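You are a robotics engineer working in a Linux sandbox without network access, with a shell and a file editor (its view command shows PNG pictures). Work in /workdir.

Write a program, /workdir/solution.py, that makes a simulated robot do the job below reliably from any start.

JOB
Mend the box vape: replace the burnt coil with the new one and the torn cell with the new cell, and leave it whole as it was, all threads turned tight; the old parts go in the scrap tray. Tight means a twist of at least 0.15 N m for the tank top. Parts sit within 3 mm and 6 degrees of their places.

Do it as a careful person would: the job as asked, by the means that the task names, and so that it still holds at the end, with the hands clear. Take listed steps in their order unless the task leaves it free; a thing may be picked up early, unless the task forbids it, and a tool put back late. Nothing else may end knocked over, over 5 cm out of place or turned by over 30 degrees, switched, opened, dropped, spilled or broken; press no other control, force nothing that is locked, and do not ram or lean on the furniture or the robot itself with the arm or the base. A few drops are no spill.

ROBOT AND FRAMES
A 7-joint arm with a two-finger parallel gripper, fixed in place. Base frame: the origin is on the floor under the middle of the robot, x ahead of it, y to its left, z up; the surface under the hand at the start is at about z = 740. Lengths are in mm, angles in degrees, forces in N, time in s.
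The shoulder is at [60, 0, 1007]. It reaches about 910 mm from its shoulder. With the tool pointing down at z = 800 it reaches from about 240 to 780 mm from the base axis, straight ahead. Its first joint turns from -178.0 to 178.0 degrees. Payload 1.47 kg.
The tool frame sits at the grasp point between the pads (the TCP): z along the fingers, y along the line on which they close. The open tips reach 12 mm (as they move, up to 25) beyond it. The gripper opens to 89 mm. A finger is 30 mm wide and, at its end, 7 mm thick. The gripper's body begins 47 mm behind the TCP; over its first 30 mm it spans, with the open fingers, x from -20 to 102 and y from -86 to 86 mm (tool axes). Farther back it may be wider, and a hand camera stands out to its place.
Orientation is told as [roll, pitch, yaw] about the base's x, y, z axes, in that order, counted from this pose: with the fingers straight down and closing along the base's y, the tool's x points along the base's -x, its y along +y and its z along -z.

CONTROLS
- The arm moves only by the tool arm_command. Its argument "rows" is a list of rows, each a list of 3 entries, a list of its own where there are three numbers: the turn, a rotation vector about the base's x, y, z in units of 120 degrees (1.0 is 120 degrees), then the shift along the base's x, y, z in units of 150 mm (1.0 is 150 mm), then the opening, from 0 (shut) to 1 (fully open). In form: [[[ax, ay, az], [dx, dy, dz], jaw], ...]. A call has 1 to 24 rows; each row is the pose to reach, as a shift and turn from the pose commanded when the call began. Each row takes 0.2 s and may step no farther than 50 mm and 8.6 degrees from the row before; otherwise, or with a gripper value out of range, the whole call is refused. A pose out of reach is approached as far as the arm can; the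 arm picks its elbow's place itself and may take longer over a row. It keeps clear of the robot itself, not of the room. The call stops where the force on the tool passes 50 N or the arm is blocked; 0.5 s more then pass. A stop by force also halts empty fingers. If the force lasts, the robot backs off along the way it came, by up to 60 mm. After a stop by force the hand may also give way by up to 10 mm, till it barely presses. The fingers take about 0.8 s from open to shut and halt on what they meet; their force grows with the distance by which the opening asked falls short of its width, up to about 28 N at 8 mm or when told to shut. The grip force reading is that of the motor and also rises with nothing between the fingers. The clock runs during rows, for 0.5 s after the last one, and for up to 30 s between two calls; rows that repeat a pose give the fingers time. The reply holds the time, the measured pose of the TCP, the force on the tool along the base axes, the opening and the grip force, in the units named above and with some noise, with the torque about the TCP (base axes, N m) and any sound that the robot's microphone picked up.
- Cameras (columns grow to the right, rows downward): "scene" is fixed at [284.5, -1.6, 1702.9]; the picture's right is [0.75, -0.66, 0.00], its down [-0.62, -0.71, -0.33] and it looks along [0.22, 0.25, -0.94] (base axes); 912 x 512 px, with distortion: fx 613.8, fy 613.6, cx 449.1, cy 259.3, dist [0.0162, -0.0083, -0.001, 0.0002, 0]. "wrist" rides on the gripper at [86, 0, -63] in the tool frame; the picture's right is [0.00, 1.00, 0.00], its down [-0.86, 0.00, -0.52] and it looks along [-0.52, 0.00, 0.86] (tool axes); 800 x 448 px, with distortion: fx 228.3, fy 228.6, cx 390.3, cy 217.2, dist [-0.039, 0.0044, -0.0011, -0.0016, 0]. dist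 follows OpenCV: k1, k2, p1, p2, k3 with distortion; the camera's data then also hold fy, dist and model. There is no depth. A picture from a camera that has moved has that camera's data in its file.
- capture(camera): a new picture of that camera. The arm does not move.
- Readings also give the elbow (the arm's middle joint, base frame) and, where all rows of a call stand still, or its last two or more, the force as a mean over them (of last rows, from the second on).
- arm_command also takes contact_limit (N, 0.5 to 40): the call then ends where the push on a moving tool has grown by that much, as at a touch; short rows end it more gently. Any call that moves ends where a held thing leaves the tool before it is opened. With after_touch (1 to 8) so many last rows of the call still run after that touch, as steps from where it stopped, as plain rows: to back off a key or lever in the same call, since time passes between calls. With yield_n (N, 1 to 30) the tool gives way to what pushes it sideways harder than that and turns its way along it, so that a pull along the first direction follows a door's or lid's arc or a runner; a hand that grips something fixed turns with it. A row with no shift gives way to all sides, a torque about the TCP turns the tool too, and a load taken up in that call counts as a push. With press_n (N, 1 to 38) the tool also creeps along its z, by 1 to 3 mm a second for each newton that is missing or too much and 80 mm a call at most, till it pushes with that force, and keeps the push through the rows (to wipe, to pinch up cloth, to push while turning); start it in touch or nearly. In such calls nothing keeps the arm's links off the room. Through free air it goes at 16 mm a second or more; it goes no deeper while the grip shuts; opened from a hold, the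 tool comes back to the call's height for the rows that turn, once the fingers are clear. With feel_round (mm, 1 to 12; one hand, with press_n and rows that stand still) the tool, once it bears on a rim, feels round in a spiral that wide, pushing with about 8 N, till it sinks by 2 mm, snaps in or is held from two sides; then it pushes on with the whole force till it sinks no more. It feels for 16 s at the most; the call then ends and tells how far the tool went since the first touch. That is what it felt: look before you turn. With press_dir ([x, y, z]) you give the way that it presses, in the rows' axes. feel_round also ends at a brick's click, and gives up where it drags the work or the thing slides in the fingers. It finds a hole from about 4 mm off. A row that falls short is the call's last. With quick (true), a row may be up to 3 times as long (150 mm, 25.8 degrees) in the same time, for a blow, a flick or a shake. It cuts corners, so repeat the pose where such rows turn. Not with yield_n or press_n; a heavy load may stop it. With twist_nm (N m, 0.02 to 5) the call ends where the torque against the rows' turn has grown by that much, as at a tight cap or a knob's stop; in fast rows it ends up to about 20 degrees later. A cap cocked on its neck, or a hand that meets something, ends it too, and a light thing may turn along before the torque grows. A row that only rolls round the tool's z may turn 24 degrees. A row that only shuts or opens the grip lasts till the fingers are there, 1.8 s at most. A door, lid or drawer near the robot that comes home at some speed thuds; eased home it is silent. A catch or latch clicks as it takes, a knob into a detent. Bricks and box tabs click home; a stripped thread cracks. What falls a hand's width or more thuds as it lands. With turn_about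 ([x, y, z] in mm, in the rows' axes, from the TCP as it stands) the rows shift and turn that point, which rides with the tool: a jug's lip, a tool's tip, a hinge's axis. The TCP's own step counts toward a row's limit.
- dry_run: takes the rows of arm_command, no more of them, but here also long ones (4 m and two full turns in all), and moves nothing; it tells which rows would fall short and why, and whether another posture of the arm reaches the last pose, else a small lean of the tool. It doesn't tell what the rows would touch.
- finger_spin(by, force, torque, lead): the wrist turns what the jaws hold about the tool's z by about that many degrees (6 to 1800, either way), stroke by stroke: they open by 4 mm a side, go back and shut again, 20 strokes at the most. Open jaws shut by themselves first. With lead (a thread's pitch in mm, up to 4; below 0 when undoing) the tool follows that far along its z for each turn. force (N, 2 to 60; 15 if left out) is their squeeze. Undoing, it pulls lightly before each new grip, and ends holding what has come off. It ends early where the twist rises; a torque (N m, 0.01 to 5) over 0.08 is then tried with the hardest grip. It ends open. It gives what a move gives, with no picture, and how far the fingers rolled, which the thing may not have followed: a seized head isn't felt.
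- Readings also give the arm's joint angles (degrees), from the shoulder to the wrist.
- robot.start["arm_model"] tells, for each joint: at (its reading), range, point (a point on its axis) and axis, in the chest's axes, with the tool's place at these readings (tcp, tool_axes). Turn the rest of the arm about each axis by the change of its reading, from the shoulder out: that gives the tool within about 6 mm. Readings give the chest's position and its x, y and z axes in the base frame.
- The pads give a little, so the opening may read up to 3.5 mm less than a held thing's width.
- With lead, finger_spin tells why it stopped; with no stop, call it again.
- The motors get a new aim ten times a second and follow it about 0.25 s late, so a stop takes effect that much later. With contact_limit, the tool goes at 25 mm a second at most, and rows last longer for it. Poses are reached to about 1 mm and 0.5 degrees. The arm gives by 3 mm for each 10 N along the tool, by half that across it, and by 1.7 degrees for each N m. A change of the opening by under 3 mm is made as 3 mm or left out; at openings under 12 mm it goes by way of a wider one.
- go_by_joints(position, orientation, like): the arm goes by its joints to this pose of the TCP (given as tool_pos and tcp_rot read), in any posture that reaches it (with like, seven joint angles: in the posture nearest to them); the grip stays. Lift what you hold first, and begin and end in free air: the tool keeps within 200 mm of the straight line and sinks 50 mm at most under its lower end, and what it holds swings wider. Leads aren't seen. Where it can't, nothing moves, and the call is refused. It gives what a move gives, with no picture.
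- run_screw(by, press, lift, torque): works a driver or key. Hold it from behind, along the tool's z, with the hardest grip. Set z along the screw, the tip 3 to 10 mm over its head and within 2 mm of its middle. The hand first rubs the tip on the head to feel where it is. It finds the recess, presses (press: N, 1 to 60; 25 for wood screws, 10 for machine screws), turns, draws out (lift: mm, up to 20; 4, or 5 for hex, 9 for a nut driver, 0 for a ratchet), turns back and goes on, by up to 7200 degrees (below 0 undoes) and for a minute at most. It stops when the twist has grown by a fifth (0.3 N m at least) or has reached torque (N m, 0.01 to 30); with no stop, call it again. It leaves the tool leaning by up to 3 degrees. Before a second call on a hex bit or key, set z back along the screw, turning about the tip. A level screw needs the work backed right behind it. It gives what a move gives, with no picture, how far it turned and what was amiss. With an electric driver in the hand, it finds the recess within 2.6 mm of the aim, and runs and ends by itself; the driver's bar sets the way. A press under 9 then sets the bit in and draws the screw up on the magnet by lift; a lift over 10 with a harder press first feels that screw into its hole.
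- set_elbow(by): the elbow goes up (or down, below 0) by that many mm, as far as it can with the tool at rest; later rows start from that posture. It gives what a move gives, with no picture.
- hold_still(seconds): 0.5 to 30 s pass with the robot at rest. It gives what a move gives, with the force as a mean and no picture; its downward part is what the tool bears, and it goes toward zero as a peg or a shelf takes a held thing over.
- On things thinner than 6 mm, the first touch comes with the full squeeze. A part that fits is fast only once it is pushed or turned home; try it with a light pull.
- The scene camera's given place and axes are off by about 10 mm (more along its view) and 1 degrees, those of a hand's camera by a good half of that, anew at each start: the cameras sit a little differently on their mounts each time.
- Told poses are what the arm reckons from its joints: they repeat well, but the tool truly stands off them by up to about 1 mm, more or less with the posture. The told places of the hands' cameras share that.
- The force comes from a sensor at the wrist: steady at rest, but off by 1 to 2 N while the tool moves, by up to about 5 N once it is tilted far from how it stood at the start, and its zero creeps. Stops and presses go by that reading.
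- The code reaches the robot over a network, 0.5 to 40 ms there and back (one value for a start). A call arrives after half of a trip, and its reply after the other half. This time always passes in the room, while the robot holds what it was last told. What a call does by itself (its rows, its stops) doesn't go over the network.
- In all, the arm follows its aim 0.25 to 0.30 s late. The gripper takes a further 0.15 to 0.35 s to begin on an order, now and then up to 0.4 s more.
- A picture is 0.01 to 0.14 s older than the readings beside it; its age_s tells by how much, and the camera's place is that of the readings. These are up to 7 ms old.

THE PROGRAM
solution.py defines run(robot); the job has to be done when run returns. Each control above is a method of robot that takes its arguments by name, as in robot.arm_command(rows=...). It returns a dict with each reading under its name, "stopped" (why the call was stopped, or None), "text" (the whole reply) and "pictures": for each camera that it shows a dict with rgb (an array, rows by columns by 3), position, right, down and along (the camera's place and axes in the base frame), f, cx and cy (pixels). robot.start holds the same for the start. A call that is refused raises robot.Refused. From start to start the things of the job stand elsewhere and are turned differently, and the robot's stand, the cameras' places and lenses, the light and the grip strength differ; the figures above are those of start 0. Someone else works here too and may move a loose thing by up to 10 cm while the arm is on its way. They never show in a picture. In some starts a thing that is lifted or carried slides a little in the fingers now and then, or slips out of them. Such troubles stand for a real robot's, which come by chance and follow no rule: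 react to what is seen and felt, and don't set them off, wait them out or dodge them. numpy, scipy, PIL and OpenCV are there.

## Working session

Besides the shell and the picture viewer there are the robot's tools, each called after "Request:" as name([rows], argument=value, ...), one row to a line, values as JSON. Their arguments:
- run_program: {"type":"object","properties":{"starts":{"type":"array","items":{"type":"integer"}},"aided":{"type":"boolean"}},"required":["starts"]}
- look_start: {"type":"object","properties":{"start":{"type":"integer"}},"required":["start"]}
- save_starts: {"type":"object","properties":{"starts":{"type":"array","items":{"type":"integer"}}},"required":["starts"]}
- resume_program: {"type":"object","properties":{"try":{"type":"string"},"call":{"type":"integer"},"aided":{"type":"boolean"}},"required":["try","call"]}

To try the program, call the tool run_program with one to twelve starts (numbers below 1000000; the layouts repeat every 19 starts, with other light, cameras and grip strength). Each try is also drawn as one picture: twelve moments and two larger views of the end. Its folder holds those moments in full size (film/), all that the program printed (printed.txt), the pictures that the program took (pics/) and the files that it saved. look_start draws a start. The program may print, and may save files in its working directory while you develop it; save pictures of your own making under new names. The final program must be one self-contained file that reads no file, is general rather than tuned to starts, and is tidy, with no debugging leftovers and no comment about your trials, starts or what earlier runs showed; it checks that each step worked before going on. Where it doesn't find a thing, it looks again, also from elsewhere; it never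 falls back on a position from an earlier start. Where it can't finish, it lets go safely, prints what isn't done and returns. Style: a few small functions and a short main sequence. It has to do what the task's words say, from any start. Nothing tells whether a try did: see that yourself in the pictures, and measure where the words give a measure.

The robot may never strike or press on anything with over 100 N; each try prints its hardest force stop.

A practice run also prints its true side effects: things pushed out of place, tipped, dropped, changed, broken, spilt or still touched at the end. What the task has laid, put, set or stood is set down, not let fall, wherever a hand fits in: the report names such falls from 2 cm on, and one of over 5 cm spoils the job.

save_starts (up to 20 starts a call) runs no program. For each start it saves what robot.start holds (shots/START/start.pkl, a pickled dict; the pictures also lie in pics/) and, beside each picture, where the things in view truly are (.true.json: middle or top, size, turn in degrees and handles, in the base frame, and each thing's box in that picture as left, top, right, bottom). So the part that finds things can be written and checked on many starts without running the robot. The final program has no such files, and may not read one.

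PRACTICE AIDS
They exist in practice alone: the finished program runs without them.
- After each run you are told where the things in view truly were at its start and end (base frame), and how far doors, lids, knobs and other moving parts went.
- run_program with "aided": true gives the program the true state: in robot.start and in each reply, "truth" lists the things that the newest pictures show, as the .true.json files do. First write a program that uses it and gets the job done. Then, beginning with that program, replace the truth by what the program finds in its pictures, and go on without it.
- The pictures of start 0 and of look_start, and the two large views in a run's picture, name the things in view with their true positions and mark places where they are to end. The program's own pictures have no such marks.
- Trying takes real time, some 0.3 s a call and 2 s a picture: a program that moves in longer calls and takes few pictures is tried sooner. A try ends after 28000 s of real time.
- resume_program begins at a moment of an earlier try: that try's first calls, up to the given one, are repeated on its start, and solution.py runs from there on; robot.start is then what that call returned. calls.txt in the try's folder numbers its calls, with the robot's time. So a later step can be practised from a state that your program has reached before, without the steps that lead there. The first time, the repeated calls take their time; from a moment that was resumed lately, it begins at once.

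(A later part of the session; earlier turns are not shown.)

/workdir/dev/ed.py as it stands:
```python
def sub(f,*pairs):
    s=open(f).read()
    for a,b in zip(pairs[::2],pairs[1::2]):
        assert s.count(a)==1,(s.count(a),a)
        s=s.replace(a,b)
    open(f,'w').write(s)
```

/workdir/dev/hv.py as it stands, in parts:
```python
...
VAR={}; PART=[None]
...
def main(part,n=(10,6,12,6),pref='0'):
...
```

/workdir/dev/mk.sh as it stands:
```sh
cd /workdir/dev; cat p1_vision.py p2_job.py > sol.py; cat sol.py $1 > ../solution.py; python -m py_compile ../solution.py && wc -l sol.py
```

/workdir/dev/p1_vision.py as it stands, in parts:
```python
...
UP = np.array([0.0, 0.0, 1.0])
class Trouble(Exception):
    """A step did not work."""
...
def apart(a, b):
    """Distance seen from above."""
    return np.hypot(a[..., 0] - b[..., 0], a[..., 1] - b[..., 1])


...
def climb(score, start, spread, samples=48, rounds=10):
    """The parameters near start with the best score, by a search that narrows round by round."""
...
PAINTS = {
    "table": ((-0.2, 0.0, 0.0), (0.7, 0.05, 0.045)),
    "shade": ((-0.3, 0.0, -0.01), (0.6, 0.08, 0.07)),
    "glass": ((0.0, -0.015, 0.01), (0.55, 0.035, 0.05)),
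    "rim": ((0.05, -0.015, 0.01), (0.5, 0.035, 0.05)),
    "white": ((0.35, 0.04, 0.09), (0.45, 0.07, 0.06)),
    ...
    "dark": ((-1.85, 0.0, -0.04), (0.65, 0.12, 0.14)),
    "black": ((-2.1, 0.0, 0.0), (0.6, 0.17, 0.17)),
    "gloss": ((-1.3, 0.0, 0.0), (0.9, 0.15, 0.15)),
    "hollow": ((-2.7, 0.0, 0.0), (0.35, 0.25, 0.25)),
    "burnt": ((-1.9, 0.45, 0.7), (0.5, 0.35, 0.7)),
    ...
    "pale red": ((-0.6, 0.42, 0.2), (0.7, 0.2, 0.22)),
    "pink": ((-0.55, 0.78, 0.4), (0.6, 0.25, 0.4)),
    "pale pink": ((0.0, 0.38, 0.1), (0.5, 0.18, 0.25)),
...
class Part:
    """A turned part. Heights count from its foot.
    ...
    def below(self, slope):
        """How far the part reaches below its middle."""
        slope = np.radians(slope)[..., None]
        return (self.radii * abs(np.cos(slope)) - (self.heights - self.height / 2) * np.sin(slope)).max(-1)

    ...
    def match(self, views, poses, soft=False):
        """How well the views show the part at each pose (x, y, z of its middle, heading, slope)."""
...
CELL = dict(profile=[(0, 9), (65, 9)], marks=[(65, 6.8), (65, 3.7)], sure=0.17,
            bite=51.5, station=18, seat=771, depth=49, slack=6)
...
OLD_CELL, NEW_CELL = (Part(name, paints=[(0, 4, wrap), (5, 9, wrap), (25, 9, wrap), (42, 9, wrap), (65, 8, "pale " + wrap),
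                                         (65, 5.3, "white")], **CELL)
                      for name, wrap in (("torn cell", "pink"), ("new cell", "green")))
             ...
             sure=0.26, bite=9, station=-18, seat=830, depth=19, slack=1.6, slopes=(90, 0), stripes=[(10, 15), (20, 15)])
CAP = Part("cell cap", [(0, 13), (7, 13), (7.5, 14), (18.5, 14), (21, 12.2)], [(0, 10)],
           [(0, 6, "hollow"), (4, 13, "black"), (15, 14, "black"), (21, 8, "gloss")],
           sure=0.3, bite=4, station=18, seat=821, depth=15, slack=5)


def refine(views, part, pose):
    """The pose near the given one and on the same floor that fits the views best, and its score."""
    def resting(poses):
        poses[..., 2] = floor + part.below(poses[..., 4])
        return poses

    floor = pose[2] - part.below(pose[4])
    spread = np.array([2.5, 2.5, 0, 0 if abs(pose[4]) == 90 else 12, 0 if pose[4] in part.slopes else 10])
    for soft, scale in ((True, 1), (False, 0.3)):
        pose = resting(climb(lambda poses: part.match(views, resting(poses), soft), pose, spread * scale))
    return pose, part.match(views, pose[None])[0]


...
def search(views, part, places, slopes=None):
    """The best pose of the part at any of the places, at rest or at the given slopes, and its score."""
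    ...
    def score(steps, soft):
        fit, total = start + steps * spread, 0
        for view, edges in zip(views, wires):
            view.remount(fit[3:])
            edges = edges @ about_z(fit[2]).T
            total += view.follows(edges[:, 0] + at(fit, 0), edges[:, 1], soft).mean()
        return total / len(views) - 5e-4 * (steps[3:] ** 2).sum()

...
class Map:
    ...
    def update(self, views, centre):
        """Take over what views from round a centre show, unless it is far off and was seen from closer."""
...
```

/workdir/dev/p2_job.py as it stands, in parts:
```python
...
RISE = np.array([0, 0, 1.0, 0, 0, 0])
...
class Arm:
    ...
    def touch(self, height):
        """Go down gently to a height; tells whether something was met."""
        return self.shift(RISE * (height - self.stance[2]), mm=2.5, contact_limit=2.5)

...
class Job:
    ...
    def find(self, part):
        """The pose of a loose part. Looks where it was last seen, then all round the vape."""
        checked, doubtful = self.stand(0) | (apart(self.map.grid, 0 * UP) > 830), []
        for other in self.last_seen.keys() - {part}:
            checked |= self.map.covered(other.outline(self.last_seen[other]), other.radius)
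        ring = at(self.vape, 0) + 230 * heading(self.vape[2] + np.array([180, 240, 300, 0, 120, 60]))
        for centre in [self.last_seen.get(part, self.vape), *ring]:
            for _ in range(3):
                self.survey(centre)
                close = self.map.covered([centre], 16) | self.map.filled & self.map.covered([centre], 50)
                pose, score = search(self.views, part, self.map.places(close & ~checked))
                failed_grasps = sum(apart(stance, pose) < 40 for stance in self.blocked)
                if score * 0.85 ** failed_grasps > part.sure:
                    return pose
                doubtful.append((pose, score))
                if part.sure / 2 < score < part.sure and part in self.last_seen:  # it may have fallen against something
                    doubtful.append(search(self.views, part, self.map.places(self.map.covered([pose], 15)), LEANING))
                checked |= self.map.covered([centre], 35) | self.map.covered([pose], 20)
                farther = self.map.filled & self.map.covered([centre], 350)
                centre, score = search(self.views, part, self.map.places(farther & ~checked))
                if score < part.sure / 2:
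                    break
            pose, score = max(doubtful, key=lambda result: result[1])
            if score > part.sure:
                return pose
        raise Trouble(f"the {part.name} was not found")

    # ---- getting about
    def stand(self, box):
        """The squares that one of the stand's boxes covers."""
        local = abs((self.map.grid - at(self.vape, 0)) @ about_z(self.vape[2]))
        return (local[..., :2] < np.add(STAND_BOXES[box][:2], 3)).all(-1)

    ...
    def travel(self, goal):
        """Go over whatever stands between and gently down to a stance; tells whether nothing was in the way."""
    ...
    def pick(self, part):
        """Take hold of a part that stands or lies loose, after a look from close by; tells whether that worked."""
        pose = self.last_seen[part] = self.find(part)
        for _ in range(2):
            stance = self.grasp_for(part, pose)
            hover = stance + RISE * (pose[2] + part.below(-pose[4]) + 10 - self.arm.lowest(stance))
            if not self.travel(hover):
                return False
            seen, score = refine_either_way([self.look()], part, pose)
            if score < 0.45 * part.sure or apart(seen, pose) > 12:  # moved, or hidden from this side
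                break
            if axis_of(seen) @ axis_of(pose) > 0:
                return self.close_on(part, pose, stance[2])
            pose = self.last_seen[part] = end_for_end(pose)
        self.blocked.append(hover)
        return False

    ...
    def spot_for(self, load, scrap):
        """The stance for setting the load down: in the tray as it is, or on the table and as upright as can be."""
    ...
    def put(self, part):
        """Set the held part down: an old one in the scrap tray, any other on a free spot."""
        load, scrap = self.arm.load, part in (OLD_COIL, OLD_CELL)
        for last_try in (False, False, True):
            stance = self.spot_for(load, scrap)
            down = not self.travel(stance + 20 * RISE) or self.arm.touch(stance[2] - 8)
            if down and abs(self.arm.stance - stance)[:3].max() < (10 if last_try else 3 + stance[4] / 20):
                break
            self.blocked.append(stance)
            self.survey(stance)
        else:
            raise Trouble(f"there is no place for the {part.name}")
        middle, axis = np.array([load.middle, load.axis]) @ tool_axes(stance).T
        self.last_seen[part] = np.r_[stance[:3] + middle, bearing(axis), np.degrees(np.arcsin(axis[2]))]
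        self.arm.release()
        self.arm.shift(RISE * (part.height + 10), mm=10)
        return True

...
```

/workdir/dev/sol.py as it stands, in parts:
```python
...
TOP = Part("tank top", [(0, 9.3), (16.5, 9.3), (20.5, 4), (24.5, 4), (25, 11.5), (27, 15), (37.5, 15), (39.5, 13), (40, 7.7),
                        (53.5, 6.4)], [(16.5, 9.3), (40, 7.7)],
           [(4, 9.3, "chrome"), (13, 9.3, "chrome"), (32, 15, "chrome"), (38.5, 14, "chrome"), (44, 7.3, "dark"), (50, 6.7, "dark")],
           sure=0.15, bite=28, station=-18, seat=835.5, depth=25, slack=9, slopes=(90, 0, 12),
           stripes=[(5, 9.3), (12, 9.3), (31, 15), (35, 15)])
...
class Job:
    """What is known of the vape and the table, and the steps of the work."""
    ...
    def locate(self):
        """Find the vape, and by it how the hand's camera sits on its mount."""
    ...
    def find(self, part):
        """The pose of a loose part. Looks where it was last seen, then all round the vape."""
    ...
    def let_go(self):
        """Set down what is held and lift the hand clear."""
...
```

View /tmp/a.png

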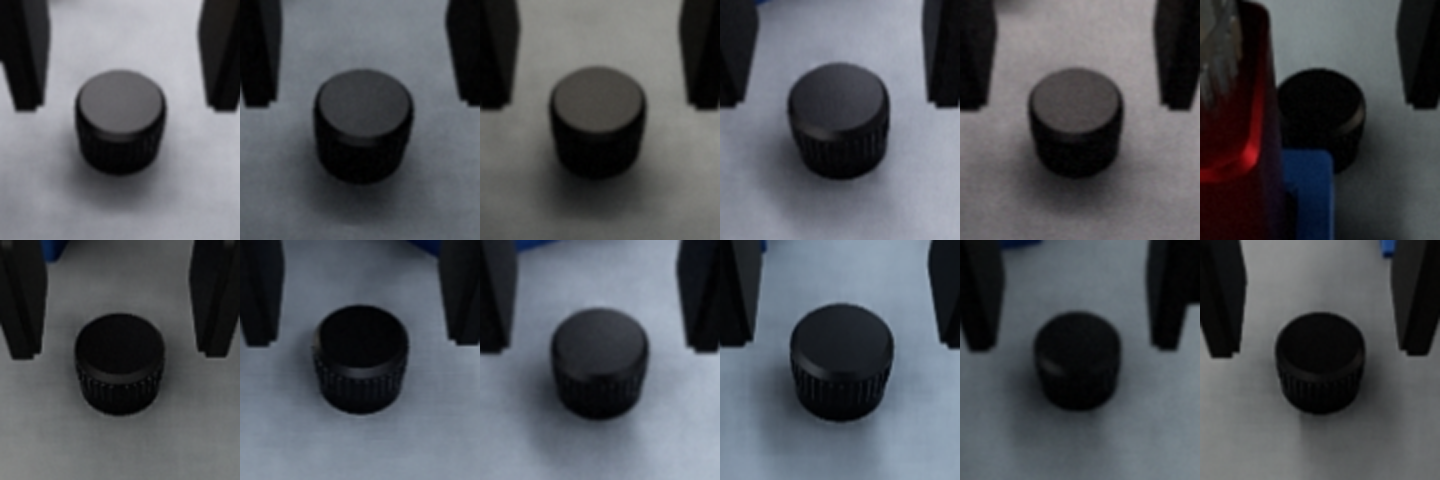

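```bash
cd /workdir/dev; cat ed.py; cat > e24.py <<'E'
from ed import sub
sub('p1_vision.py',
'''    "black": ((-2.1, 0.0, 0.0), (0.6, 0.17, 0.17)),''','''    "black": ((-1.8, 0.0, 0.0), (0.7, 0.17, 0.17)),''',
'''    "hollow": ((-2.7, 0.0, 0.0), (0.35, 0.25, 0.25)),''','''    "hollow": ((-2.8, 0.0, 0.0), (0.25, 0.3, 0.3)),''',
'''CAP = Part("cell cap", [(0, 13), (7, 13), (7.5, 14), (18.5, 14), (21, 12.2)], [(0, 10)],
           [(0, 6, "hollow"), (4, 13, "black"), (15, 14, "black"), (21, 8, "gloss")],
           sure=0.3, bite=4, station=18, seat=821, depth=15, slack=5)''',
'''CAP = Part("cell cap", [(0, 13.4), (18.5, 14), (21, 12)], [(0, 10)], [(0, 6, "hollow"), (9, 13.7, "black"), (21, 6, "gloss")],
           sure=0.3, bite=4, station=18, seat=821, depth=15, slack=5, stripes=[(12, 14), (16, 14)])''',
'''    floor = pose[2] - part.below(pose[4])
    spread = np.array([2.5, 2.5, 0, 0 if abs(pose[4]) == 90 else 12, 0 if pose[4] in part.slopes else 10])
    for soft, scale in ((True, 1), (False, 0.3)):
        pose = resting(climb(lambda poses: part.match(views, resting(poses), soft), pose, spread * scale))
''','''    def score(poses):
        return part.match(views, resting(poses), soft) * (apart(poses, start) < 12)

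    pose, floor = start, start[2] - part.below(start[4])
    spread = np.array([2.5, 2.5, 0, 0 if abs(pose[4]) == 90 else 12, 0 if pose[4] in part.slopes else 10])
    for soft, scale in ((True, 1), (False, 0.3)):
        pose = resting(climb(score, pose, spread * scale))
''','''def refine(views, part, pose):
    """The pose near the given one and''','''def refine(views, part, start):
    """The pose near the given one and''')
E
python e24.py; sh mk.sh; cat > h4.py <<'E'
from hv import *
PAINTS['p2']=((-0.3,0.72,0.28),(0.75,0.25,0.45)); PAINTS['pale p2']=PAINTS['pale pink']
PAINTS['p3']=((-0.2,0.65,0.2),(0.8,0.25,0.4)); PAINTS['pale p3']=PAINTS['pale pink']
def C(wrap): return Part('torn cell', paints=[(0, 4, wrap), (5, 9, wrap), (25, 9, wrap), (42, 9, wrap), (65, 8, "pale " + wrap),(65, 5.3, "white")], **CELL)
VAR.update(now=OLD_CELL,p2=C('p2'),p3=C('p3'))
main(OLD_CELL,(10,3,6,3),'030')
E
time python h4.py
```

```text
def sub(f,*pairs):
    s=open(f).read()
    for a,b in zip(pairs[::2],pairs[1::2]):
        assert s.count(a)==1,(s.count(a),a)
        s=s.replace(a,b)
    open(f,'w').write(s)
1091 sol.py
== now
   L near 23<179 29<179
   L far  15<178
   S near 23 32 33 39 47 52
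   S far  19 23 24/5.2<180
   false 13@243 12@233 9@47 6@109 6@229 6@283 5@211 5@329 5@50 5@77
== p2
   L near 40<180 43<178
   L far  16<159
   S near 23 30 34 40 46 51
   S far  17 21<180 24<180
   false 8@155 8@283 8@284 7@309 7@47 7@211 7@329 5@50 4@210
== p3
   L near 44<180 46<178
   L far  16/5.1<159
   S near 20 24 30 35 41 47
   S far  15/6.0<180 19<180 20<180
   false 10@310 9@283 9@211 9@154 9@329 9@284 8@170 8@321 8@154 6@297
real	1m2.764s
user	1m55.690s
sys	0m0.778s
```

```bash
cd /workdir/dev; cat > e25.py <<'E'
from ed import sub
sub('p1_vision.py','''    "pink": ((-0.55, 0.78, 0.4), (0.6, 0.25, 0.4)),''','''    "pink": ((-0.3, 0.72, 0.28), (0.75, 0.25, 0.45)),''')
sub('p2_job.py',
'''        checked, doubtful = self.stand(0) | (apart(self.map.grid, 0 * UP) > 830), []
''','''        def trust(sighting):
            pose, score = sighting
            failed_grasps = sum(apart(stance, pose) < 40 for stance in self.blocked)
            return score * 0.9 ** (failed_grasps + 2 * (pose[4] not in part.slopes))

        checked, sightings = self.stand(0) | (apart(self.map.grid, 0 * UP) > 830), []
''',
'''                failed_grasps = sum(apart(stance, pose) < 40 for stance in self.blocked)
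                if score * 0.85 ** failed_grasps > part.sure:
                    return pose
                doubtful.append((pose, score))
''','''                if trust((pose, score)) > part.sure:
                    return pose
                sightings.append((pose, score))
''',
'''                    doubtful.append(search(''','''                    sightings.append(search(''',
'''            pose, score = max(doubtful, key=lambda result: result[1])
            if score > part.sure:
                return pose
        raise Trouble(f"the {part.name} was not found")
''','''            if max(map(trust, sightings)) > part.sure:
                return max(sightings, key=trust)[0]
        pose, score = max(sightings, key=lambda sighting: sighting[1])
        if score < part.sure:
            raise Trouble(f"the {part.name} was not found")
        return pose
''',
'''            if score < 0.45 * part.sure or apart(seen, pose) > 12:  # moved''','''            if score < 0.45 * part.sure:  # moved''',
'''        for last_try in (False, False, True):
            stance = self.spot_for(load, scrap)
            down = not self.travel(stance + 20 * RISE) or self.arm.touch(stance[2] - 8)
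            if down and abs(self.arm.stance - stance)[:3].max() < (10 if last_try else 3 + stance[4] / 20):
''','''        for slack in (3, 3, 40):
            stance = self.spot_for(load, scrap)
            down = not self.travel(stance + 20 * RISE) or self.arm.touch(stance[2] - 30)
            if down and apart(self.arm.stance, stance) < 5 and self.arm.stance[2] < stance[2] + slack + abs(stance[4]) / 20:
''')
E
python e25.py; sh mk.sh; grep -h "refine (" ../runs/03[4-9]*/log.txt | sed 's/  */ /g' | python -c "
import sys,re,numpy as np
for l in sys.stdin:
    m=re.search(r'refine \(\(\) ([a-z ]+) \[(.*?)\]\) = \(\[(.*?)\] ([\d.]+)\) err \[(.*?)\]',l)
    if not m: continue
    a,b,e=[np.array(m[i].split(),float) for i in (2,3,5)]
    true=b[:2]-e[:2]; off=np.hypot(*(true-a[:2]))
    if off>9: print(m[1],'off',round(off),'drift',round(np.hypot(*(b-a)[:2])),m[4])
" | sort | awk '{printf "%s; ",$0}'
```

```text
1097 sol.py
cell cap off 18 drift 1 0.44; cell cap off 18 drift 2 0.29; cell cap off 18 drift 2 0.40; cell cap off 18 drift 3 0.30; new cell off 10 drift 4 0.12; new cell off 10 drift 5 0.35; new cell off 10 drift 6 0.04; new cell off 10 drift 7 0.36; new cell off 11 drift 10 0.44; new cell off 11 drift 2 0.34; new cell off 13 drift 11 0.11; new cell off 13 drift 3 0.12; new cell off 71 drift 3 0.00; new cell off 71 drift 4 0.01; new coil off 278 drift 1 0.14; new coil off 278 drift 3 0.15; new coil off 278 drift 5 0.14; new coil off 278 drift 6 0.17; new coil off 279 drift 1 0.14; new coil off 279 drift 4 0.10; new coil off 279 drift 7 0.20; new coil off 541 drift 7 0.45; new coil off 542 drift 0 0.20; new coil off 544 drift 2 0.24; new coil off 544 drift 3 0.23; new coil off 546 drift 4 0.08; new coil off 547 drift 3 0.09; new coil off 547 drift 3 0.21; new coil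 off 547 drift 3 0.23; new coil off 549 drift 5 0.10; new coil off 55 drift 9 0.05; new coil off 550 drift 6 0.14; new coil off 70 drift 12 0.07; new coil off 70 drift 7 0.03; new coil off 74 drift 7 0.04; new coil off 84 drift 3 0.01; new coil off 93 drift 1 0.06; new coil off 93 drift 2 0.08; new coil off 95 drift 1 0.03; new coil off 98 drift 4 0.06; tank glass off 100 drift 1 0.40; tank glass off 100 drift 5 0.13; tank glass off 101 drift 2 0.37; tank glass off 101 drift 2 0.46; tank glass off 101 drift 4 0.17; tank glass off 101 drift 4 0.34; tank glass off 101 drift 5 0.34; tank glass off 102 drift 5 0.18; tank glass off 102 drift 5 0.33; tank glass off 102 drift 5 0.47; tank glass off 103 drift 0 0.40; tank glass off 103 drift 2 0.39; tank glass off 103 drift 6 0.19; tank glass off 104 drift 0 0.37; tank glass off 104 drift 1 0.16; tank glass off 104 drift 5 0.12; tank glass off 104 drift 6 0.36; tank glass off 14 drift 5 0.28; tank glass off 15 drift 0 0.31; tank glass off 15 drift 0 0.32; tank glass off 160 drift 11 0.31; tank glass off 166 drift 5 0.34; tank glass off 167 drift 3 0.34; tank glass off 168 drift 2 0.32; tank glass off 169 drift 2 0.35; tank glass off 170 drift 2 0.05; tank glass off 170 drift 3 0.27; tank glass off 171 drift 3 0.35; tank glass off 172 drift 3 0.28; tank glass off 174 drift 13 0.02; tank glass off 203 drift 8 0.21; tank glass off 203 drift 9 0.18; tank glass off 204 drift 1 0.17; tank glass off 204 drift 7 0.17; tank glass off 206 drift 0 0.40; tank glass off 206 drift 3 0.30; tank glass off 206 drift 4 0.25; tank glass off 207 drift 13 0.06; tank glass off 207 drift 19 0.06; tank glass off 207 drift 4 0.20; tank glass off 209 drift 0 0.39; tank glass off 209 drift 1 0.00; tank glass off 209 drift 1 0.00; tank glass off 210 drift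 0 0.26; tank glass off 210 drift 1 0.40; tank glass off 212 drift 1 0.00; tank glass off 213 drift 2 0.39; tank glass off 213 drift 4 0.42; tank glass off 216 drift 3 0.44; tank glass off 223 drift 5 0.40; tank glass off 226 drift 3 0.15; tank glass off 227 drift 0 0.41; tank glass off 227 drift 1 0.00; tank glass off 227 drift 1 0.00; tank glass off 227 drift 1 0.00; tank glass off 227 drift 1 0.08; tank glass off 228 drift 0 0.41; tank glass off 35 drift 1 0.31; tank glass off 47 drift 5 0.32; tank glass off 55 drift 11 0.01; tank glass off 56 drift 4 0.02; tank glass off 59 drift 4 0.45; tank glass off 69 drift 7 0.32; tank glass off 76 drift 0 0.35; tank glass off 76 drift 7 0.26; tank glass off 96 drift 2 0.35; tank glass off 97 drift 4 0.31; tank glass off 98 drift 8 0.50; tank glass off 99 drift 3 0.27; tank top off 10 drift 4 0.15; tank top off 11 drift 2 0.19; tank top off 1127 drift 2 0.20; tank top off 129 drift 5 0.15; tank top off 13 drift 1 0.19; tank top off 13 drift 3 0.25; tank top off 14 drift 2 0.26; tank top off 22 drift 4 0.05; tank top off 23 drift 10 0.26; tank top off 23 drift 6 0.11; tank top off 23 drift 7 0.05; tank top off 24 drift 7 0.23; tank top off 25 drift 12 0.27; tank top off 25 drift 18 0.33; tank top off 25 drift 5 0.24; tank top off 26 drift 7 0.24; tank top off 27 drift 3 0.19; tank top off 28 drift 8 0.20; tank top off 29 drift 1 0.02; tank top off 29 drift 3 0.02; tank top off 30 drift 10 0.25; tank top off 30 drift 4 0.24; tank top off 30 drift 5 0.05; tank top off 31 drift 5 0.27; tank top off 31 drift 6 0.28; tank top off 312 drift 5 0.16; tank top off 32 drift 1 0.21; tank top off 32 drift 1 0.21; tank top off 32 drift 11 0.06; tank top off 32 drift 7 0.24; tank top off 32 drift 8 0.19; tank top off 32 drift 8 0.29; tank top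 off 33 drift 3 0.30; tank top off 34 drift 1 0.00; tank top off 35 drift 3 0.05; tank top off 358 drift 8 0.03; tank top off 360 drift 2 0.25; tank top off 366 drift 3 0.26; tank top off 37 drift 5 0.05; tank top off 37 drift 7 0.19; tank top off 381 drift 7 0.28; tank top off 39 drift 1 0.00; tank top off 39 drift 1 0.03; tank top off 40 drift 5 0.27; tank top off 400 drift 8 0.30; tank top off 409 drift 6 0.03; tank top off 411 drift 7 0.03; tank top off 411 drift 7 0.05; tank top off 413 drift 9 0.13; tank top off 416 drift 10 0.02; tank top off 417 drift 6 0.02; tank top off 417 drift 9 0.02; tank top off 418 drift 9 0.04; tank top off 42 drift 8 0.24; tank top off 420 drift 10 0.08; tank top off 728 drift 2 0.16; tank top off 729 drift 2 0.19; tank top off 730 drift 8 0.02; tank top off 732 drift 7 0.02; tank top off 733 drift 7 0.02; tank top off 9 drift 7 0.15; 
```

```bash
cd /workdir/dev; cat > ringtest.py <<'E'

def run(robot):
    job = Job(robot)
    job.locate()
    try:
        print(job.find(TOP))
    except Trouble as t:
        print(t)
    job.let_go()
E
cat sol.py ringtest.py spy.py > ../solution.py
```

```text
(no output)
```

Request:
run_program(starts=[0,1,3,4,5,6,9,12,13,14,17,18], aided=true)

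```text
start 0: the program ran to its end; ended at 383 s after 178 calls; force stops 0; side effects: none; picture: runs/040_start0/film.png
truly, at the start (base frame, mm): new coil middle [487.0, 297.0, 752.0], turned 45.0 degrees; tank glass middle [570.0, 193.0, 845.0], turned -90.0 degrees; new cell middle [602.0, 354.0, 772.0], turned 128.0 degrees; tank top middle [570.0, 193.0, 853.0], turned -90.0 degrees; drip tip middle [570.0, 193.0, 878.0], turned -90.0 degrees; cell cap middle [570.0, 157.0, 831.0], turned -90.0 degrees; scrap top [560.0, -15.0, 744.0], turned -90.0 degrees; box vape middle [570.0, 175.0, 790.0], turned -90.0 degrees; spares holder middle [540.0, 345.0, 753.0], turned -90.0 degrees
truly, at the end (base frame, mm): tank glass middle [570.0, 193.0, 845.0], turned -90.0 degrees; new cell middle [602.0, 354.0, 772.0], turned 128.0 degrees; tank top middle [570.0, 193.0, 853.0], turned -90.0 degrees; drip tip middle [570.0, 193.0, 878.0], turned -90.0 degrees; cell cap middle [570.0, 157.0, 831.0], turned -90.0 degrees; scrap top [560.0, -15.0, 744.0], turned -90.0 degrees; box vape middle [570.0, 175.0, 790.0], turned -90.0 degrees; vape leaflet middle [805.0, 236.0, 873.0], turned -92.0 degrees; spares holder middle [540.0, 345.0, 753.0], turned -90.0 degrees; scrap tray middle [560.0, -15.0, 750.0], turned -90.0 degrees; thumb nut middle [670.0, -190.0, 747.0], turned -90.0 degrees; thumb nut middle [610.0, -190.0, 747.0], turned -90.0 degrees; thumb nut middle [550.0, -190.0, 747.0], turned -90.0 degrees; thumb nut middle [490.0, -190.0, 747.0], turned -90.0 degrees
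the tank top was not found

start 1: the program ran to its end; ended at 352 s after 168 calls; force stops 0; side effects: none; picture: runs/040_start1/film.png
truly, at the start (base frame, mm): new coil middle [610.0, 147.0, 752.0], turned 69.0 degrees; tank glass middle [670.0, 93.0, 845.0], turned -90.0 degrees; new cell middle [724.0, 302.0, 772.0], turned -52.0 degrees; tank top middle [670.0, 93.0, 853.0], turned -90.0 degrees; drip tip middle [670.0, 93.0, 878.0], turned -90.0 degrees; cell cap middle [670.0, 57.0, 831.0], turned -90.0 degrees; scrap top [660.0, -115.0, 744.0], turned -90.0 degrees; thumb nut middle [590.0, -290.0, 747.0], turned -90.0 degrees; thumb nut middle [650.0, -290.0, 747.0], turned -90.0 degrees; bearing bar middle [635.0, -360.0, 747.0], turned -90.0 degrees; bearing bar middle [635.0, -415.0, 747.0], turned -90.0 degrees; side frame middle [635.0, -475.0, 775.0], turned -90.0 degrees
truly, at the end (base frame, mm): new coil middle [610.0, 147.0, 752.0], turned 69.0 degrees; tank glass middle [670.0, 93.0, 845.0], turned -90.0 degrees; new cell middle [724.0, 302.0, 772.0], turned -52.0 degrees; tank top middle [670.0, 93.0, 853.0], turned -90.0 degrees; drip tip middle [670.0, 93.0, 878.0], turned -90.0 degrees; cell cap middle [670.0, 57.0, 831.0], turned -90.0 degrees; scrap top [660.0, -115.0, 744.0], turned -90.0 degrees; box vape middle [670.0, 75.0, 790.0], turned -90.0 degrees; spares holder middle [640.0, 245.0, 753.0], turned -90.0 degrees; vape leaflet middle [889.0, 84.0, 873.0], turned -100.0 degrees; scrap tray middle [660.0, -115.0, 750.0], turned -90.0 degrees
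the tank top was not found

start 3: the program ran to its end; ended at 264 s after 128 calls; force stops 0; side effects: none; picture: runs/040_start3/film.png
truly, at the start (base frame, mm): new coil middle [516.0, -172.0, 752.0], turned -50.0 degrees; tank glass middle [620.0, -157.0, 845.0], turned -90.0 degrees; new cell middle [701.0, 76.0, 772.0], turned 161.0 degrees; tank top middle [620.0, -157.0, 853.0], turned -90.0 degrees; drip tip middle [620.0, -157.0, 878.0], turned -90.0 degrees; cell cap middle [620.0, -193.0, 831.0], turned -90.0 degrees; scrap top [610.0, -365.0, 744.0], turned -90.0 degrees; box vape middle [620.0, -175.0, 790.0], turned -90.0 degrees; spares holder middle [590.0, -5.0, 753.0], turned -90.0 degrees
truly, at the end (base frame, mm): new coil middle [516.0, -172.0, 752.0], turned -50.0 degrees; tank glass middle [620.0, -157.0, 845.0], turned -90.0 degrees; new cell middle [701.0, 76.0, 772.0], turned 161.0 degrees; tank top middle [620.0, -157.0, 853.0], turned -90.0 degrees; drip tip middle [620.0, -157.0, 878.0], turned -90.0 degrees; cell cap middle [620.0, -193.0, 831.0], turned -90.0 degrees; scrap top [610.0, -365.0, 744.0], turned -90.0 degrees; box vape middle [620.0, -175.0, 790.0], turned -90.0 degrees; vape leaflet middle [775.0, -274.0, 873.0], turned -90.0 degrees; scrap tray middle [610.0, -365.0, 750.0], turned -90.0 degrees; thumb nut middle [600.0, -540.0, 747.0], turned -90.0 degrees; thumb nut middle [660.0, -540.0, 747.0], turned -90.0 degrees; thumb nut middle [540.0, -540.0, 747.0], turned -90.0 degrees; thumb nut middle [720.0, -540.0, 747.0], turned -90.0 degrees; spares holder middle [590.0, -5.0, 753.0], turned -90.0 degrees; bearing bar middle [585.0, -610.0, 747.0], turned -90.0 degrees
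the tank top was not found

start 4: the program ran to its end; ended at 388 s after 180 calls; force stops 0; side effects: none; picture: runs/040_start4/film.png
truly, at the start (base frame, mm): new coil middle [519.0, 346.0, 752.0], turned 59.0 degrees; tank glass middle [620.0, 143.0, 845.0], turned -90.0 degrees; new cell middle [507.0, 274.0, 772.0], turned -113.0 degrees; tank top middle [620.0, 143.0, 853.0], turned -90.0 degrees; drip tip middle [620.0, 143.0, 878.0], turned -90.0 degrees; cell cap middle [620.0, 107.0, 831.0], turned -90.0 degrees; scrap top [610.0, -65.0, 744.0], turned -90.0 degrees; box vape middle [620.0, 125.0, 790.0], turned -90.0 degrees; scrap tray middle [610.0, -65.0, 750.0], turned -90.0 degrees; thumb nut middle [540.0, -240.0, 747.0], turned -90.0 degrees
truly, at the end (base frame, mm): new coil middle [519.0, 346.0, 752.0], turned 59.0 degrees; tank glass middle [620.0, 143.0, 845.0], turned -90.0 degrees; new cell middle [507.0, 274.0, 772.0], turned -113.0 degrees; tank top middle [620.0, 143.0, 853.0], turned -90.0 degrees; drip tip middle [620.0, 143.0, 878.0], turned -90.0 degrees; cell cap middle [620.0, 107.0, 831.0], turned -90.0 degrees; scrap top [610.0, -65.0, 744.0], turned -90.0 degrees; scrap tray middle [610.0, -65.0, 750.0], turned -90.0 degrees; vape leaflet middle [832.0, 61.0, 873.0], turned -107.0 degrees; box vape middle [620.0, 125.0, 790.0], turned -90.0 degrees; thumb nut middle [660.0, -240.0, 747.0], turned -90.0 degrees; thumb nut middle [720.0, -240.0, 747.0], turned -90.0 degrees; thumb nut middle [600.0, -240.0, 747.0], turned -90.0 degrees; thumb nut middle [540.0, -240.0, 747.0], turned -90.0 degrees; bearing bar middle [585.0, -310.0, 747.0], turned -90.0 degrees; spares holder middle [590.0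, 295.0, 753.0], turned -90.0 degrees
the tank top was not found

start 5: the program ran to its end; ended at 434 s after 205 calls; force stops 0; side effects: none; picture: runs/040_start5/film.png
truly, at the start (base frame, mm): new coil middle [467.0, 354.0, 752.0], turned -69.0 degrees; tank glass middle [620.0, 193.0, 845.0], turned -90.0 degrees; new cell middle [701.0, 294.0, 772.0], turned 166.0 degrees; tank top middle [620.0, 193.0, 853.0], turned -90.0 degrees; drip tip middle [620.0, 193.0, 878.0], turned -90.0 degrees; cell cap middle [620.0, 157.0, 831.0], turned -90.0 degrees; scrap top [610.0, -15.0, 744.0], turned -90.0 degrees; box vape middle [620.0, 175.0, 790.0], turned -90.0 degrees; spares holder middle [590.0, 345.0, 753.0], turned -90.0 degrees
truly, at the end (base frame, mm): new coil middle [467.0, 354.0, 752.0], turned -69.0 degrees; tank glass middle [620.0, 193.0, 845.0], turned -90.0 degrees; new cell middle [701.0, 294.0, 772.0], turned 166.0 degrees; tank top middle [620.0, 193.0, 853.0], turned -90.0 degrees; drip tip middle [620.0, 193.0, 878.0], turned -90.0 degrees; cell cap middle [620.0, 157.0, 831.0], turned -90.0 degrees; scrap top [610.0, -15.0, 744.0], turned -90.0 degrees; scrap tray middle [610.0, -15.0, 750.0], turned -90.0 degrees; box vape middle [620.0, 175.0, 790.0], turned -90.0 degrees; thumb nut middle [660.0, -190.0, 747.0], turned -90.0 degrees; thumb nut middle [600.0, -190.0, 747.0], turned -90.0 degrees; thumb nut middle [720.0, -190.0, 747.0], turned -90.0 degrees; vape leaflet middle [876.0, 182.0, 873.0], turned -88.0 degrees; bearing bar middle [585.0, -260.0, 747.0], turned -90.0 degrees; mill hopper middle [720.0, -295.0, 761.0], turned -90.0 degrees; spares holder middle [590.0, 345.0, 753.0],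 turned -90.0 degrees
the tank top was not found

start 6: the program ran to its end; ended at 347 s after 159 calls; force stops 0; side effects: none; picture: runs/040_start6/film.png
truly, at the start (base frame, mm): new coil middle [455.0, 169.0, 752.0], turned -2.0 degrees; tank glass middle [570.0, 93.0, 845.0], turned -90.0 degrees; new cell middle [523.0, -12.0, 772.0], turned 88.0 degrees; tank top middle [570.0, 93.0, 853.0], turned -90.0 degrees; drip tip middle [570.0, 93.0, 878.0], turned -90.0 degrees; cell cap middle [570.0, 57.0, 831.0], turned -90.0 degrees; scrap top [560.0, -115.0, 744.0], turned -90.0 degrees; spares holder middle [540.0, 245.0, 753.0], turned -90.0 degrees; box vape middle [570.0, 75.0, 790.0], turned -90.0 degrees
truly, at the end (base frame, mm): new coil middle [455.0, 169.0, 752.0], turned -2.0 degrees; tank glass middle [570.0, 93.0, 845.0], turned -90.0 degrees; new cell middle [523.0, -12.0, 772.0], turned 88.0 degrees; tank top middle [570.0, 93.0, 853.0], turned -90.0 degrees; drip tip middle [570.0, 93.0, 878.0], turned -90.0 degrees; cell cap middle [570.0, 57.0, 831.0], turned -90.0 degrees; scrap top [560.0, -115.0, 744.0], turned -90.0 degrees; scrap tray middle [560.0, -115.0, 750.0], turned -90.0 degrees; box vape middle [570.0, 75.0, 790.0], turned -90.0 degrees; thumb nut middle [670.0, -290.0, 747.0], turned -90.0 degrees; thumb nut middle [610.0, -290.0, 747.0], turned -90.0 degrees; vape leaflet middle [753.0, 155.0, 873.0], turned -84.0 degrees; thumb nut middle [550.0, -290.0, 747.0], turned -90.0 degrees; thumb nut middle [490.0, -290.0, 747.0], turned -90.0 degrees; mill hopper middle [670.0, -395.0, 761.0], turned -90.0 degrees; bearing bar middle [535.0, -360.0, 747.0], turned -90.0 degrees
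the tank top was not found

start 9: the program ran to its end; ended at 356 s after 168 calls; force stops 0; side effects: none; picture: runs/040_start9/film.png
truly, at the start (base frame, mm): new coil middle [433.0, 336.0, 746.0], turned -100.0 degrees; tank glass middle [620.0, 293.0, 845.0], turned -90.0 degrees; new cell middle [643.0, 353.0, 772.0], turned 132.0 degrees; tank top middle [620.0, 293.0, 853.0], turned -90.0 degrees; drip tip middle [620.0, 293.0, 878.0], turned -90.0 degrees; cell cap middle [620.0, 257.0, 831.0], turned -90.0 degrees; scrap top [610.0, 85.0, 744.0], turned -90.0 degrees; spares holder middle [471.0, 325.0, 753.0], turned -100.0 degrees; box vape middle [620.0, 275.0, 790.0], turned -90.0 degrees
truly, at the end (base frame, mm): new coil middle [433.0, 336.0, 746.0], turned -100.0 degrees; tank glass middle [620.0, 293.0, 845.0], turned -90.0 degrees; new cell middle [643.0, 353.0, 772.0], turned 132.0 degrees; tank top middle [620.0, 293.0, 853.0], turned -90.0 degrees; drip tip middle [620.0, 293.0, 878.0], turned -90.0 degrees; cell cap middle [620.0, 257.0, 831.0], turned -90.0 degrees; scrap top [610.0, 85.0, 744.0], turned -90.0 degrees; scrap tray middle [610.0, 85.0, 750.0], turned -90.0 degrees; box vape middle [620.0, 275.0, 790.0], turned -90.0 degrees; vape leaflet middle [847.0, 237.0, 873.0], turned -83.0 degrees; thumb nut middle [660.0, -90.0, 747.0], turned -90.0 degrees; thumb nut middle [600.0, -90.0, 747.0], turned -90.0 degrees; thumb nut middle [720.0, -90.0, 747.0], turned -90.0 degrees; thumb nut middle [540.0, -90.0, 747.0], turned -90.0 degrees; spares holder middle [471.0, 325.0, 753.0], turned -100.0 degrees; bearing bar middle [585.0, -160.0, 747.0], turned -90.0 degrees
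the tank top was not found

start 12: the program ran to its end; ended at 430 s after 196 calls; force stops 0; side effects: none; picture: runs/040_start12/film.png
truly, at the start (base frame, mm): new coil middle [647.0, 353.0, 752.0], turned -109.0 degrees; tank glass middle [570.0, 93.0, 845.0], turned -90.0 degrees; new cell middle [426.0, 110.0, 772.0], turned -131.0 degrees; tank top middle [570.0, 93.0, 853.0], turned -90.0 degrees; drip tip middle [570.0, 93.0, 878.0], turned -90.0 degrees; cell cap middle [570.0, 57.0, 831.0], turned -90.0 degrees; scrap top [560.0, -115.0, 744.0], turned -90.0 degrees; spares holder middle [540.0, 245.0, 753.0], turned -90.0 degrees; box vape middle [570.0, 75.0, 790.0], turned -90.0 degrees
truly, at the end (base frame, mm): new coil middle [647.0, 353.0, 752.0], turned -109.0 degrees; tank glass middle [570.0, 93.0, 845.0], turned -90.0 degrees; new cell middle [426.0, 110.0, 772.0], turned -131.0 degrees; tank top middle [570.0, 93.0, 853.0], turned -90.0 degrees; drip tip middle [570.0, 93.0, 878.0], turned -90.0 degrees; cell cap middle [570.0, 57.0, 831.0], turned -90.0 degrees; scrap top [560.0, -115.0, 744.0], turned -90.0 degrees; vape leaflet middle [793.0, 21.0, 873.0], turned -96.0 degrees; box vape middle [570.0, 75.0, 790.0], turned -90.0 degrees; scrap tray middle [560.0, -115.0, 750.0], turned -90.0 degrees; thumb nut middle [670.0, -290.0, 747.0], turned -90.0 degrees; thumb nut middle [610.0, -290.0, 747.0], turned -90.0 degrees; spares holder middle [540.0, 245.0, 753.0], turned -90.0 degrees; thumb nut middle [550.0, -290.0, 747.0], turned -90.0 degrees; thumb nut middle [490.0, -290.0, 747.0], turned -90.0 degrees; bearing bar middle [535.0, -360.0, 747.0], turned -90.0 degrees
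the tank top was not found

start 13: the program ran to its end; ended at 427 s after 194 calls; force stops 0; side effects: none; picture: runs/040_start13/film.png
truly, at the start (base frame, mm): new coil middle [508.0, 71.0, 752.0], turned 68.0 degrees; tank glass middle [570.0, 143.0, 845.0], turned -90.0 degrees; new cell middle [497.0, 449.0, 772.0], turned 110.0 degrees; tank top middle [570.0, 143.0, 853.0], turned -90.0 degrees; drip tip middle [570.0, 143.0, 878.0], turned -90.0 degrees; cell cap middle [570.0, 107.0, 831.0], turned -90.0 degrees; scrap top [560.0, -65.0, 744.0], turned -90.0 degrees; thumb nut middle [490.0, -240.0, 747.0], turned -90.0 degrees; thumb nut middle [550.0, -240.0, 747.0], turned -90.0 degrees; bearing bar middle [535.0, -310.0, 747.0], turned -90.0 degrees; bearing bar middle [535.0, -365.0, 747.0], turned -90.0 degrees; thumb nut middle [610.0, -240.0, 747.0], turned -90.0 degrees; side frame middle [535.0, -425.0, 775.0], turned -90.0 degrees; scrap tray middle [560.0, -65.0, 750.0], turned -90.0 degrees
truly, at the end (base frame, mm): tank glass middle [570.0, 143.0, 845.0], turned -90.0 degrees; new cell middle [497.0, 449.0, 772.0], turned 110.0 degrees; tank top middle [570.0, 143.0, 853.0], turned -90.0 degrees; drip tip middle [570.0, 143.0, 878.0], turned -90.0 degrees; cell cap middle [570.0, 107.0, 831.0], turned -90.0 degrees; scrap top [560.0, -65.0, 744.0], turned -90.0 degrees; box vape middle [570.0, 125.0, 790.0], turned -90.0 degrees; spares holder middle [540.0, 295.0, 753.0], turned -90.0 degrees; vape leaflet middle [800.0, 137.0, 873.0], turned -76.0 degrees; scrap tray middle [560.0, -65.0, 750.0], turned -90.0 degrees
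the tank top was not found

start 14: the program ran to its end; ended at 373 s after 174 calls; force stops 0; side effects: none; picture: runs/040_start14/film.png
truly, at the start (base frame, mm): new coil middle [624.0, 295.0, 752.0], turned 30.0 degrees; tank glass middle [570.0, 243.0, 845.0], turned -90.0 degrees; new cell middle [489.0, 555.0, 772.0], turned -50.0 degrees; tank top middle [570.0, 243.0, 853.0], turned -90.0 degrees; drip tip middle [570.0, 243.0, 878.0], turned -90.0 degrees; cell cap middle [570.0, 207.0, 831.0], turned -90.0 degrees; scrap top [560.0, 35.0, 744.0], turned -90.0 degrees; thumb nut middle [490.0, -140.0, 747.0], turned -90.0 degrees; scrap tray middle [560.0, 35.0, 750.0], turned -90.0 degrees; thumb nut middle [550.0, -140.0, 747.0], turned -90.0 degrees; bearing bar middle [535.0, -210.0, 747.0], turned -90.0 degrees; thumb nut middle [610.0, -140.0, 747.0], turned -90.0 degrees; box vape middle [570.0, 225.0, 790.0], turned -90.0 degrees
truly, at the end (base frame, mm): new coil middle [624.0, 295.0, 752.0], turned 30.0 degrees; tank glass middle [570.0, 243.0, 845.0], turned -90.0 degrees; new cell middle [489.0, 555.0, 772.0], turned -50.0 degrees; tank top middle [570.0, 243.0, 853.0], turned -90.0 degrees; drip tip middle [570.0, 243.0, 878.0], turned -90.0 degrees; cell cap middle [570.0, 207.0, 831.0], turned -90.0 degrees; scrap top [560.0, 35.0, 744.0], turned -90.0 degrees; vape leaflet middle [780.0, 184.0, 873.0], turned -95.0 degrees; box vape middle [570.0, 225.0, 790.0], turned -90.0 degrees; scrap tray middle [560.0, 35.0, 750.0], turned -90.0 degrees; thumb nut middle [670.0, -140.0, 747.0], turned -90.0 degrees; spares holder middle [540.0, 395.0, 753.0], turned -90.0 degrees; bearing bar middle [535.0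, -210.0, 747.0], turned -90.0 degrees; mill hopper middle [670.0, -245.0, 761.0], turned -90.0 degrees; bearing bar middle [535.0, -265.0, 747.0], turned -90.0 degrees
the tank top was not found

start 17: the program ran to its end; ended at 372 s after 178 calls; force stops 0; side effects: none; picture: runs/040_start17/film.png
truly, at the start (base frame, mm): new coil middle [325.0, 446.0, 752.0], turned 32.0 degrees; tank glass middle [479.0, 469.0, 845.0], turned -45.0 degrees; new cell middle [284.0, 513.0, 772.0], turned 48.0 degrees; tank top middle [479.0, 469.0, 853.0], turned -45.0 degrees; drip tip middle [479.0, 469.0, 878.0], turned -45.0 degrees; cell cap middle [504.0, 443.0, 831.0], turned -45.0 degrees; scrap top [619.0, 315.0, 744.0], turned -45.0 degrees; spares holder middle [350.0, 555.0, 753.0], turned -45.0 degrees
truly, at the end (base frame, mm): new coil middle [325.0, 446.0, 752.0], turned 32.0 degrees; tank glass middle [479.0, 469.0, 845.0], turned -45.0 degrees; new cell middle [284.0, 513.0, 772.0], turned 48.0 degrees; tank top middle [479.0, 469.0, 853.0], turned -45.0 degrees; drip tip middle [479.0, 469.0, 878.0], turned -45.0 degrees; cell cap middle [504.0, 443.0, 831.0], turned -45.0 degrees; scrap top [619.0, 315.0, 744.0], turned -45.0 degrees; spares holder middle [350.0, 555.0, 753.0], turned -45.0 degrees; box vape middle [491.0, 456.0, 790.0], turned -45.0 degrees; vape leaflet middle [663.0, 627.0, 873.0], turned -65.0 degrees; scrap tray middle [619.0, 315.0, 750.0], turned -45.0 degrees
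the tank top was not found

start 18: the program ran to its end; ended at 357 s after 165 calls; force stops 0; side effects: none; picture: runs/040_start18/film.png
truly, at the start (base frame, mm): new coil middle [397.0, 248.0, 752.0], turned 50.0 degrees; tank glass middle [570.0, 93.0, 845.0], turned -90.0 degrees; new cell middle [501.0, 22.0, 772.0], turned 92.0 degrees; tank top middle [570.0, 93.0, 853.0], turned -90.0 degrees; drip tip middle [570.0, 93.0, 878.0], turned -90.0 degrees; cell cap middle [570.0, 57.0, 831.0], turned -90.0 degrees; scrap top [560.0, -115.0, 744.0], turned -90.0 degrees; spares holder middle [540.0, 245.0, 753.0], turned -90.0 degrees; box vape middle [570.0, 75.0, 790.0], turned -90.0 degrees
truly, at the end (base frame, mm): new coil middle [397.0, 248.0, 752.0], turned 50.0 degrees; tank glass middle [570.0, 93.0, 845.0], turned -90.0 degrees; new cell middle [501.0, 22.0, 772.0], turned 92.0 degrees; tank top middle [570.0, 93.0, 853.0], turned -90.0 degrees; drip tip middle [570.0, 93.0, 878.0], turned -90.0 degrees; cell cap middle [570.0, 57.0, 831.0], turned -90.0 degrees; scrap top [560.0, -115.0, 744.0], turned -90.0 degrees; box vape middle [570.0, 75.0, 790.0], turned -90.0 degrees; vape leaflet middle [796.0, 14.0, 873.0], turned -78.0 degrees; spares holder middle [540.0, 245.0, 753.0], turned -90.0 degrees; scrap tray middle [560.0, -115.0, 750.0], turned -90.0 degrees; thumb nut middle [670.0, -290.0, 747.0], turned -90.0 degrees; thumb nut middle [610.0, -290.0, 747.0], turned -90.0 degrees; thumb nut middle [550.0, -290.0, 747.0], turned -90.0 degrees; thumb nut middle [490.0, -290.0, 747.0], turned -90.0 degrees
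the tank top was not found
```

```bash
cd /workdir/dev; df -h /workdir | tail -1; rm -rf ../runs/040*/v*.pkl; sh mk.sh spy.py
```

```text
/dev/vda        252G  9.1G   73G  12% /
1097 sol.py
```

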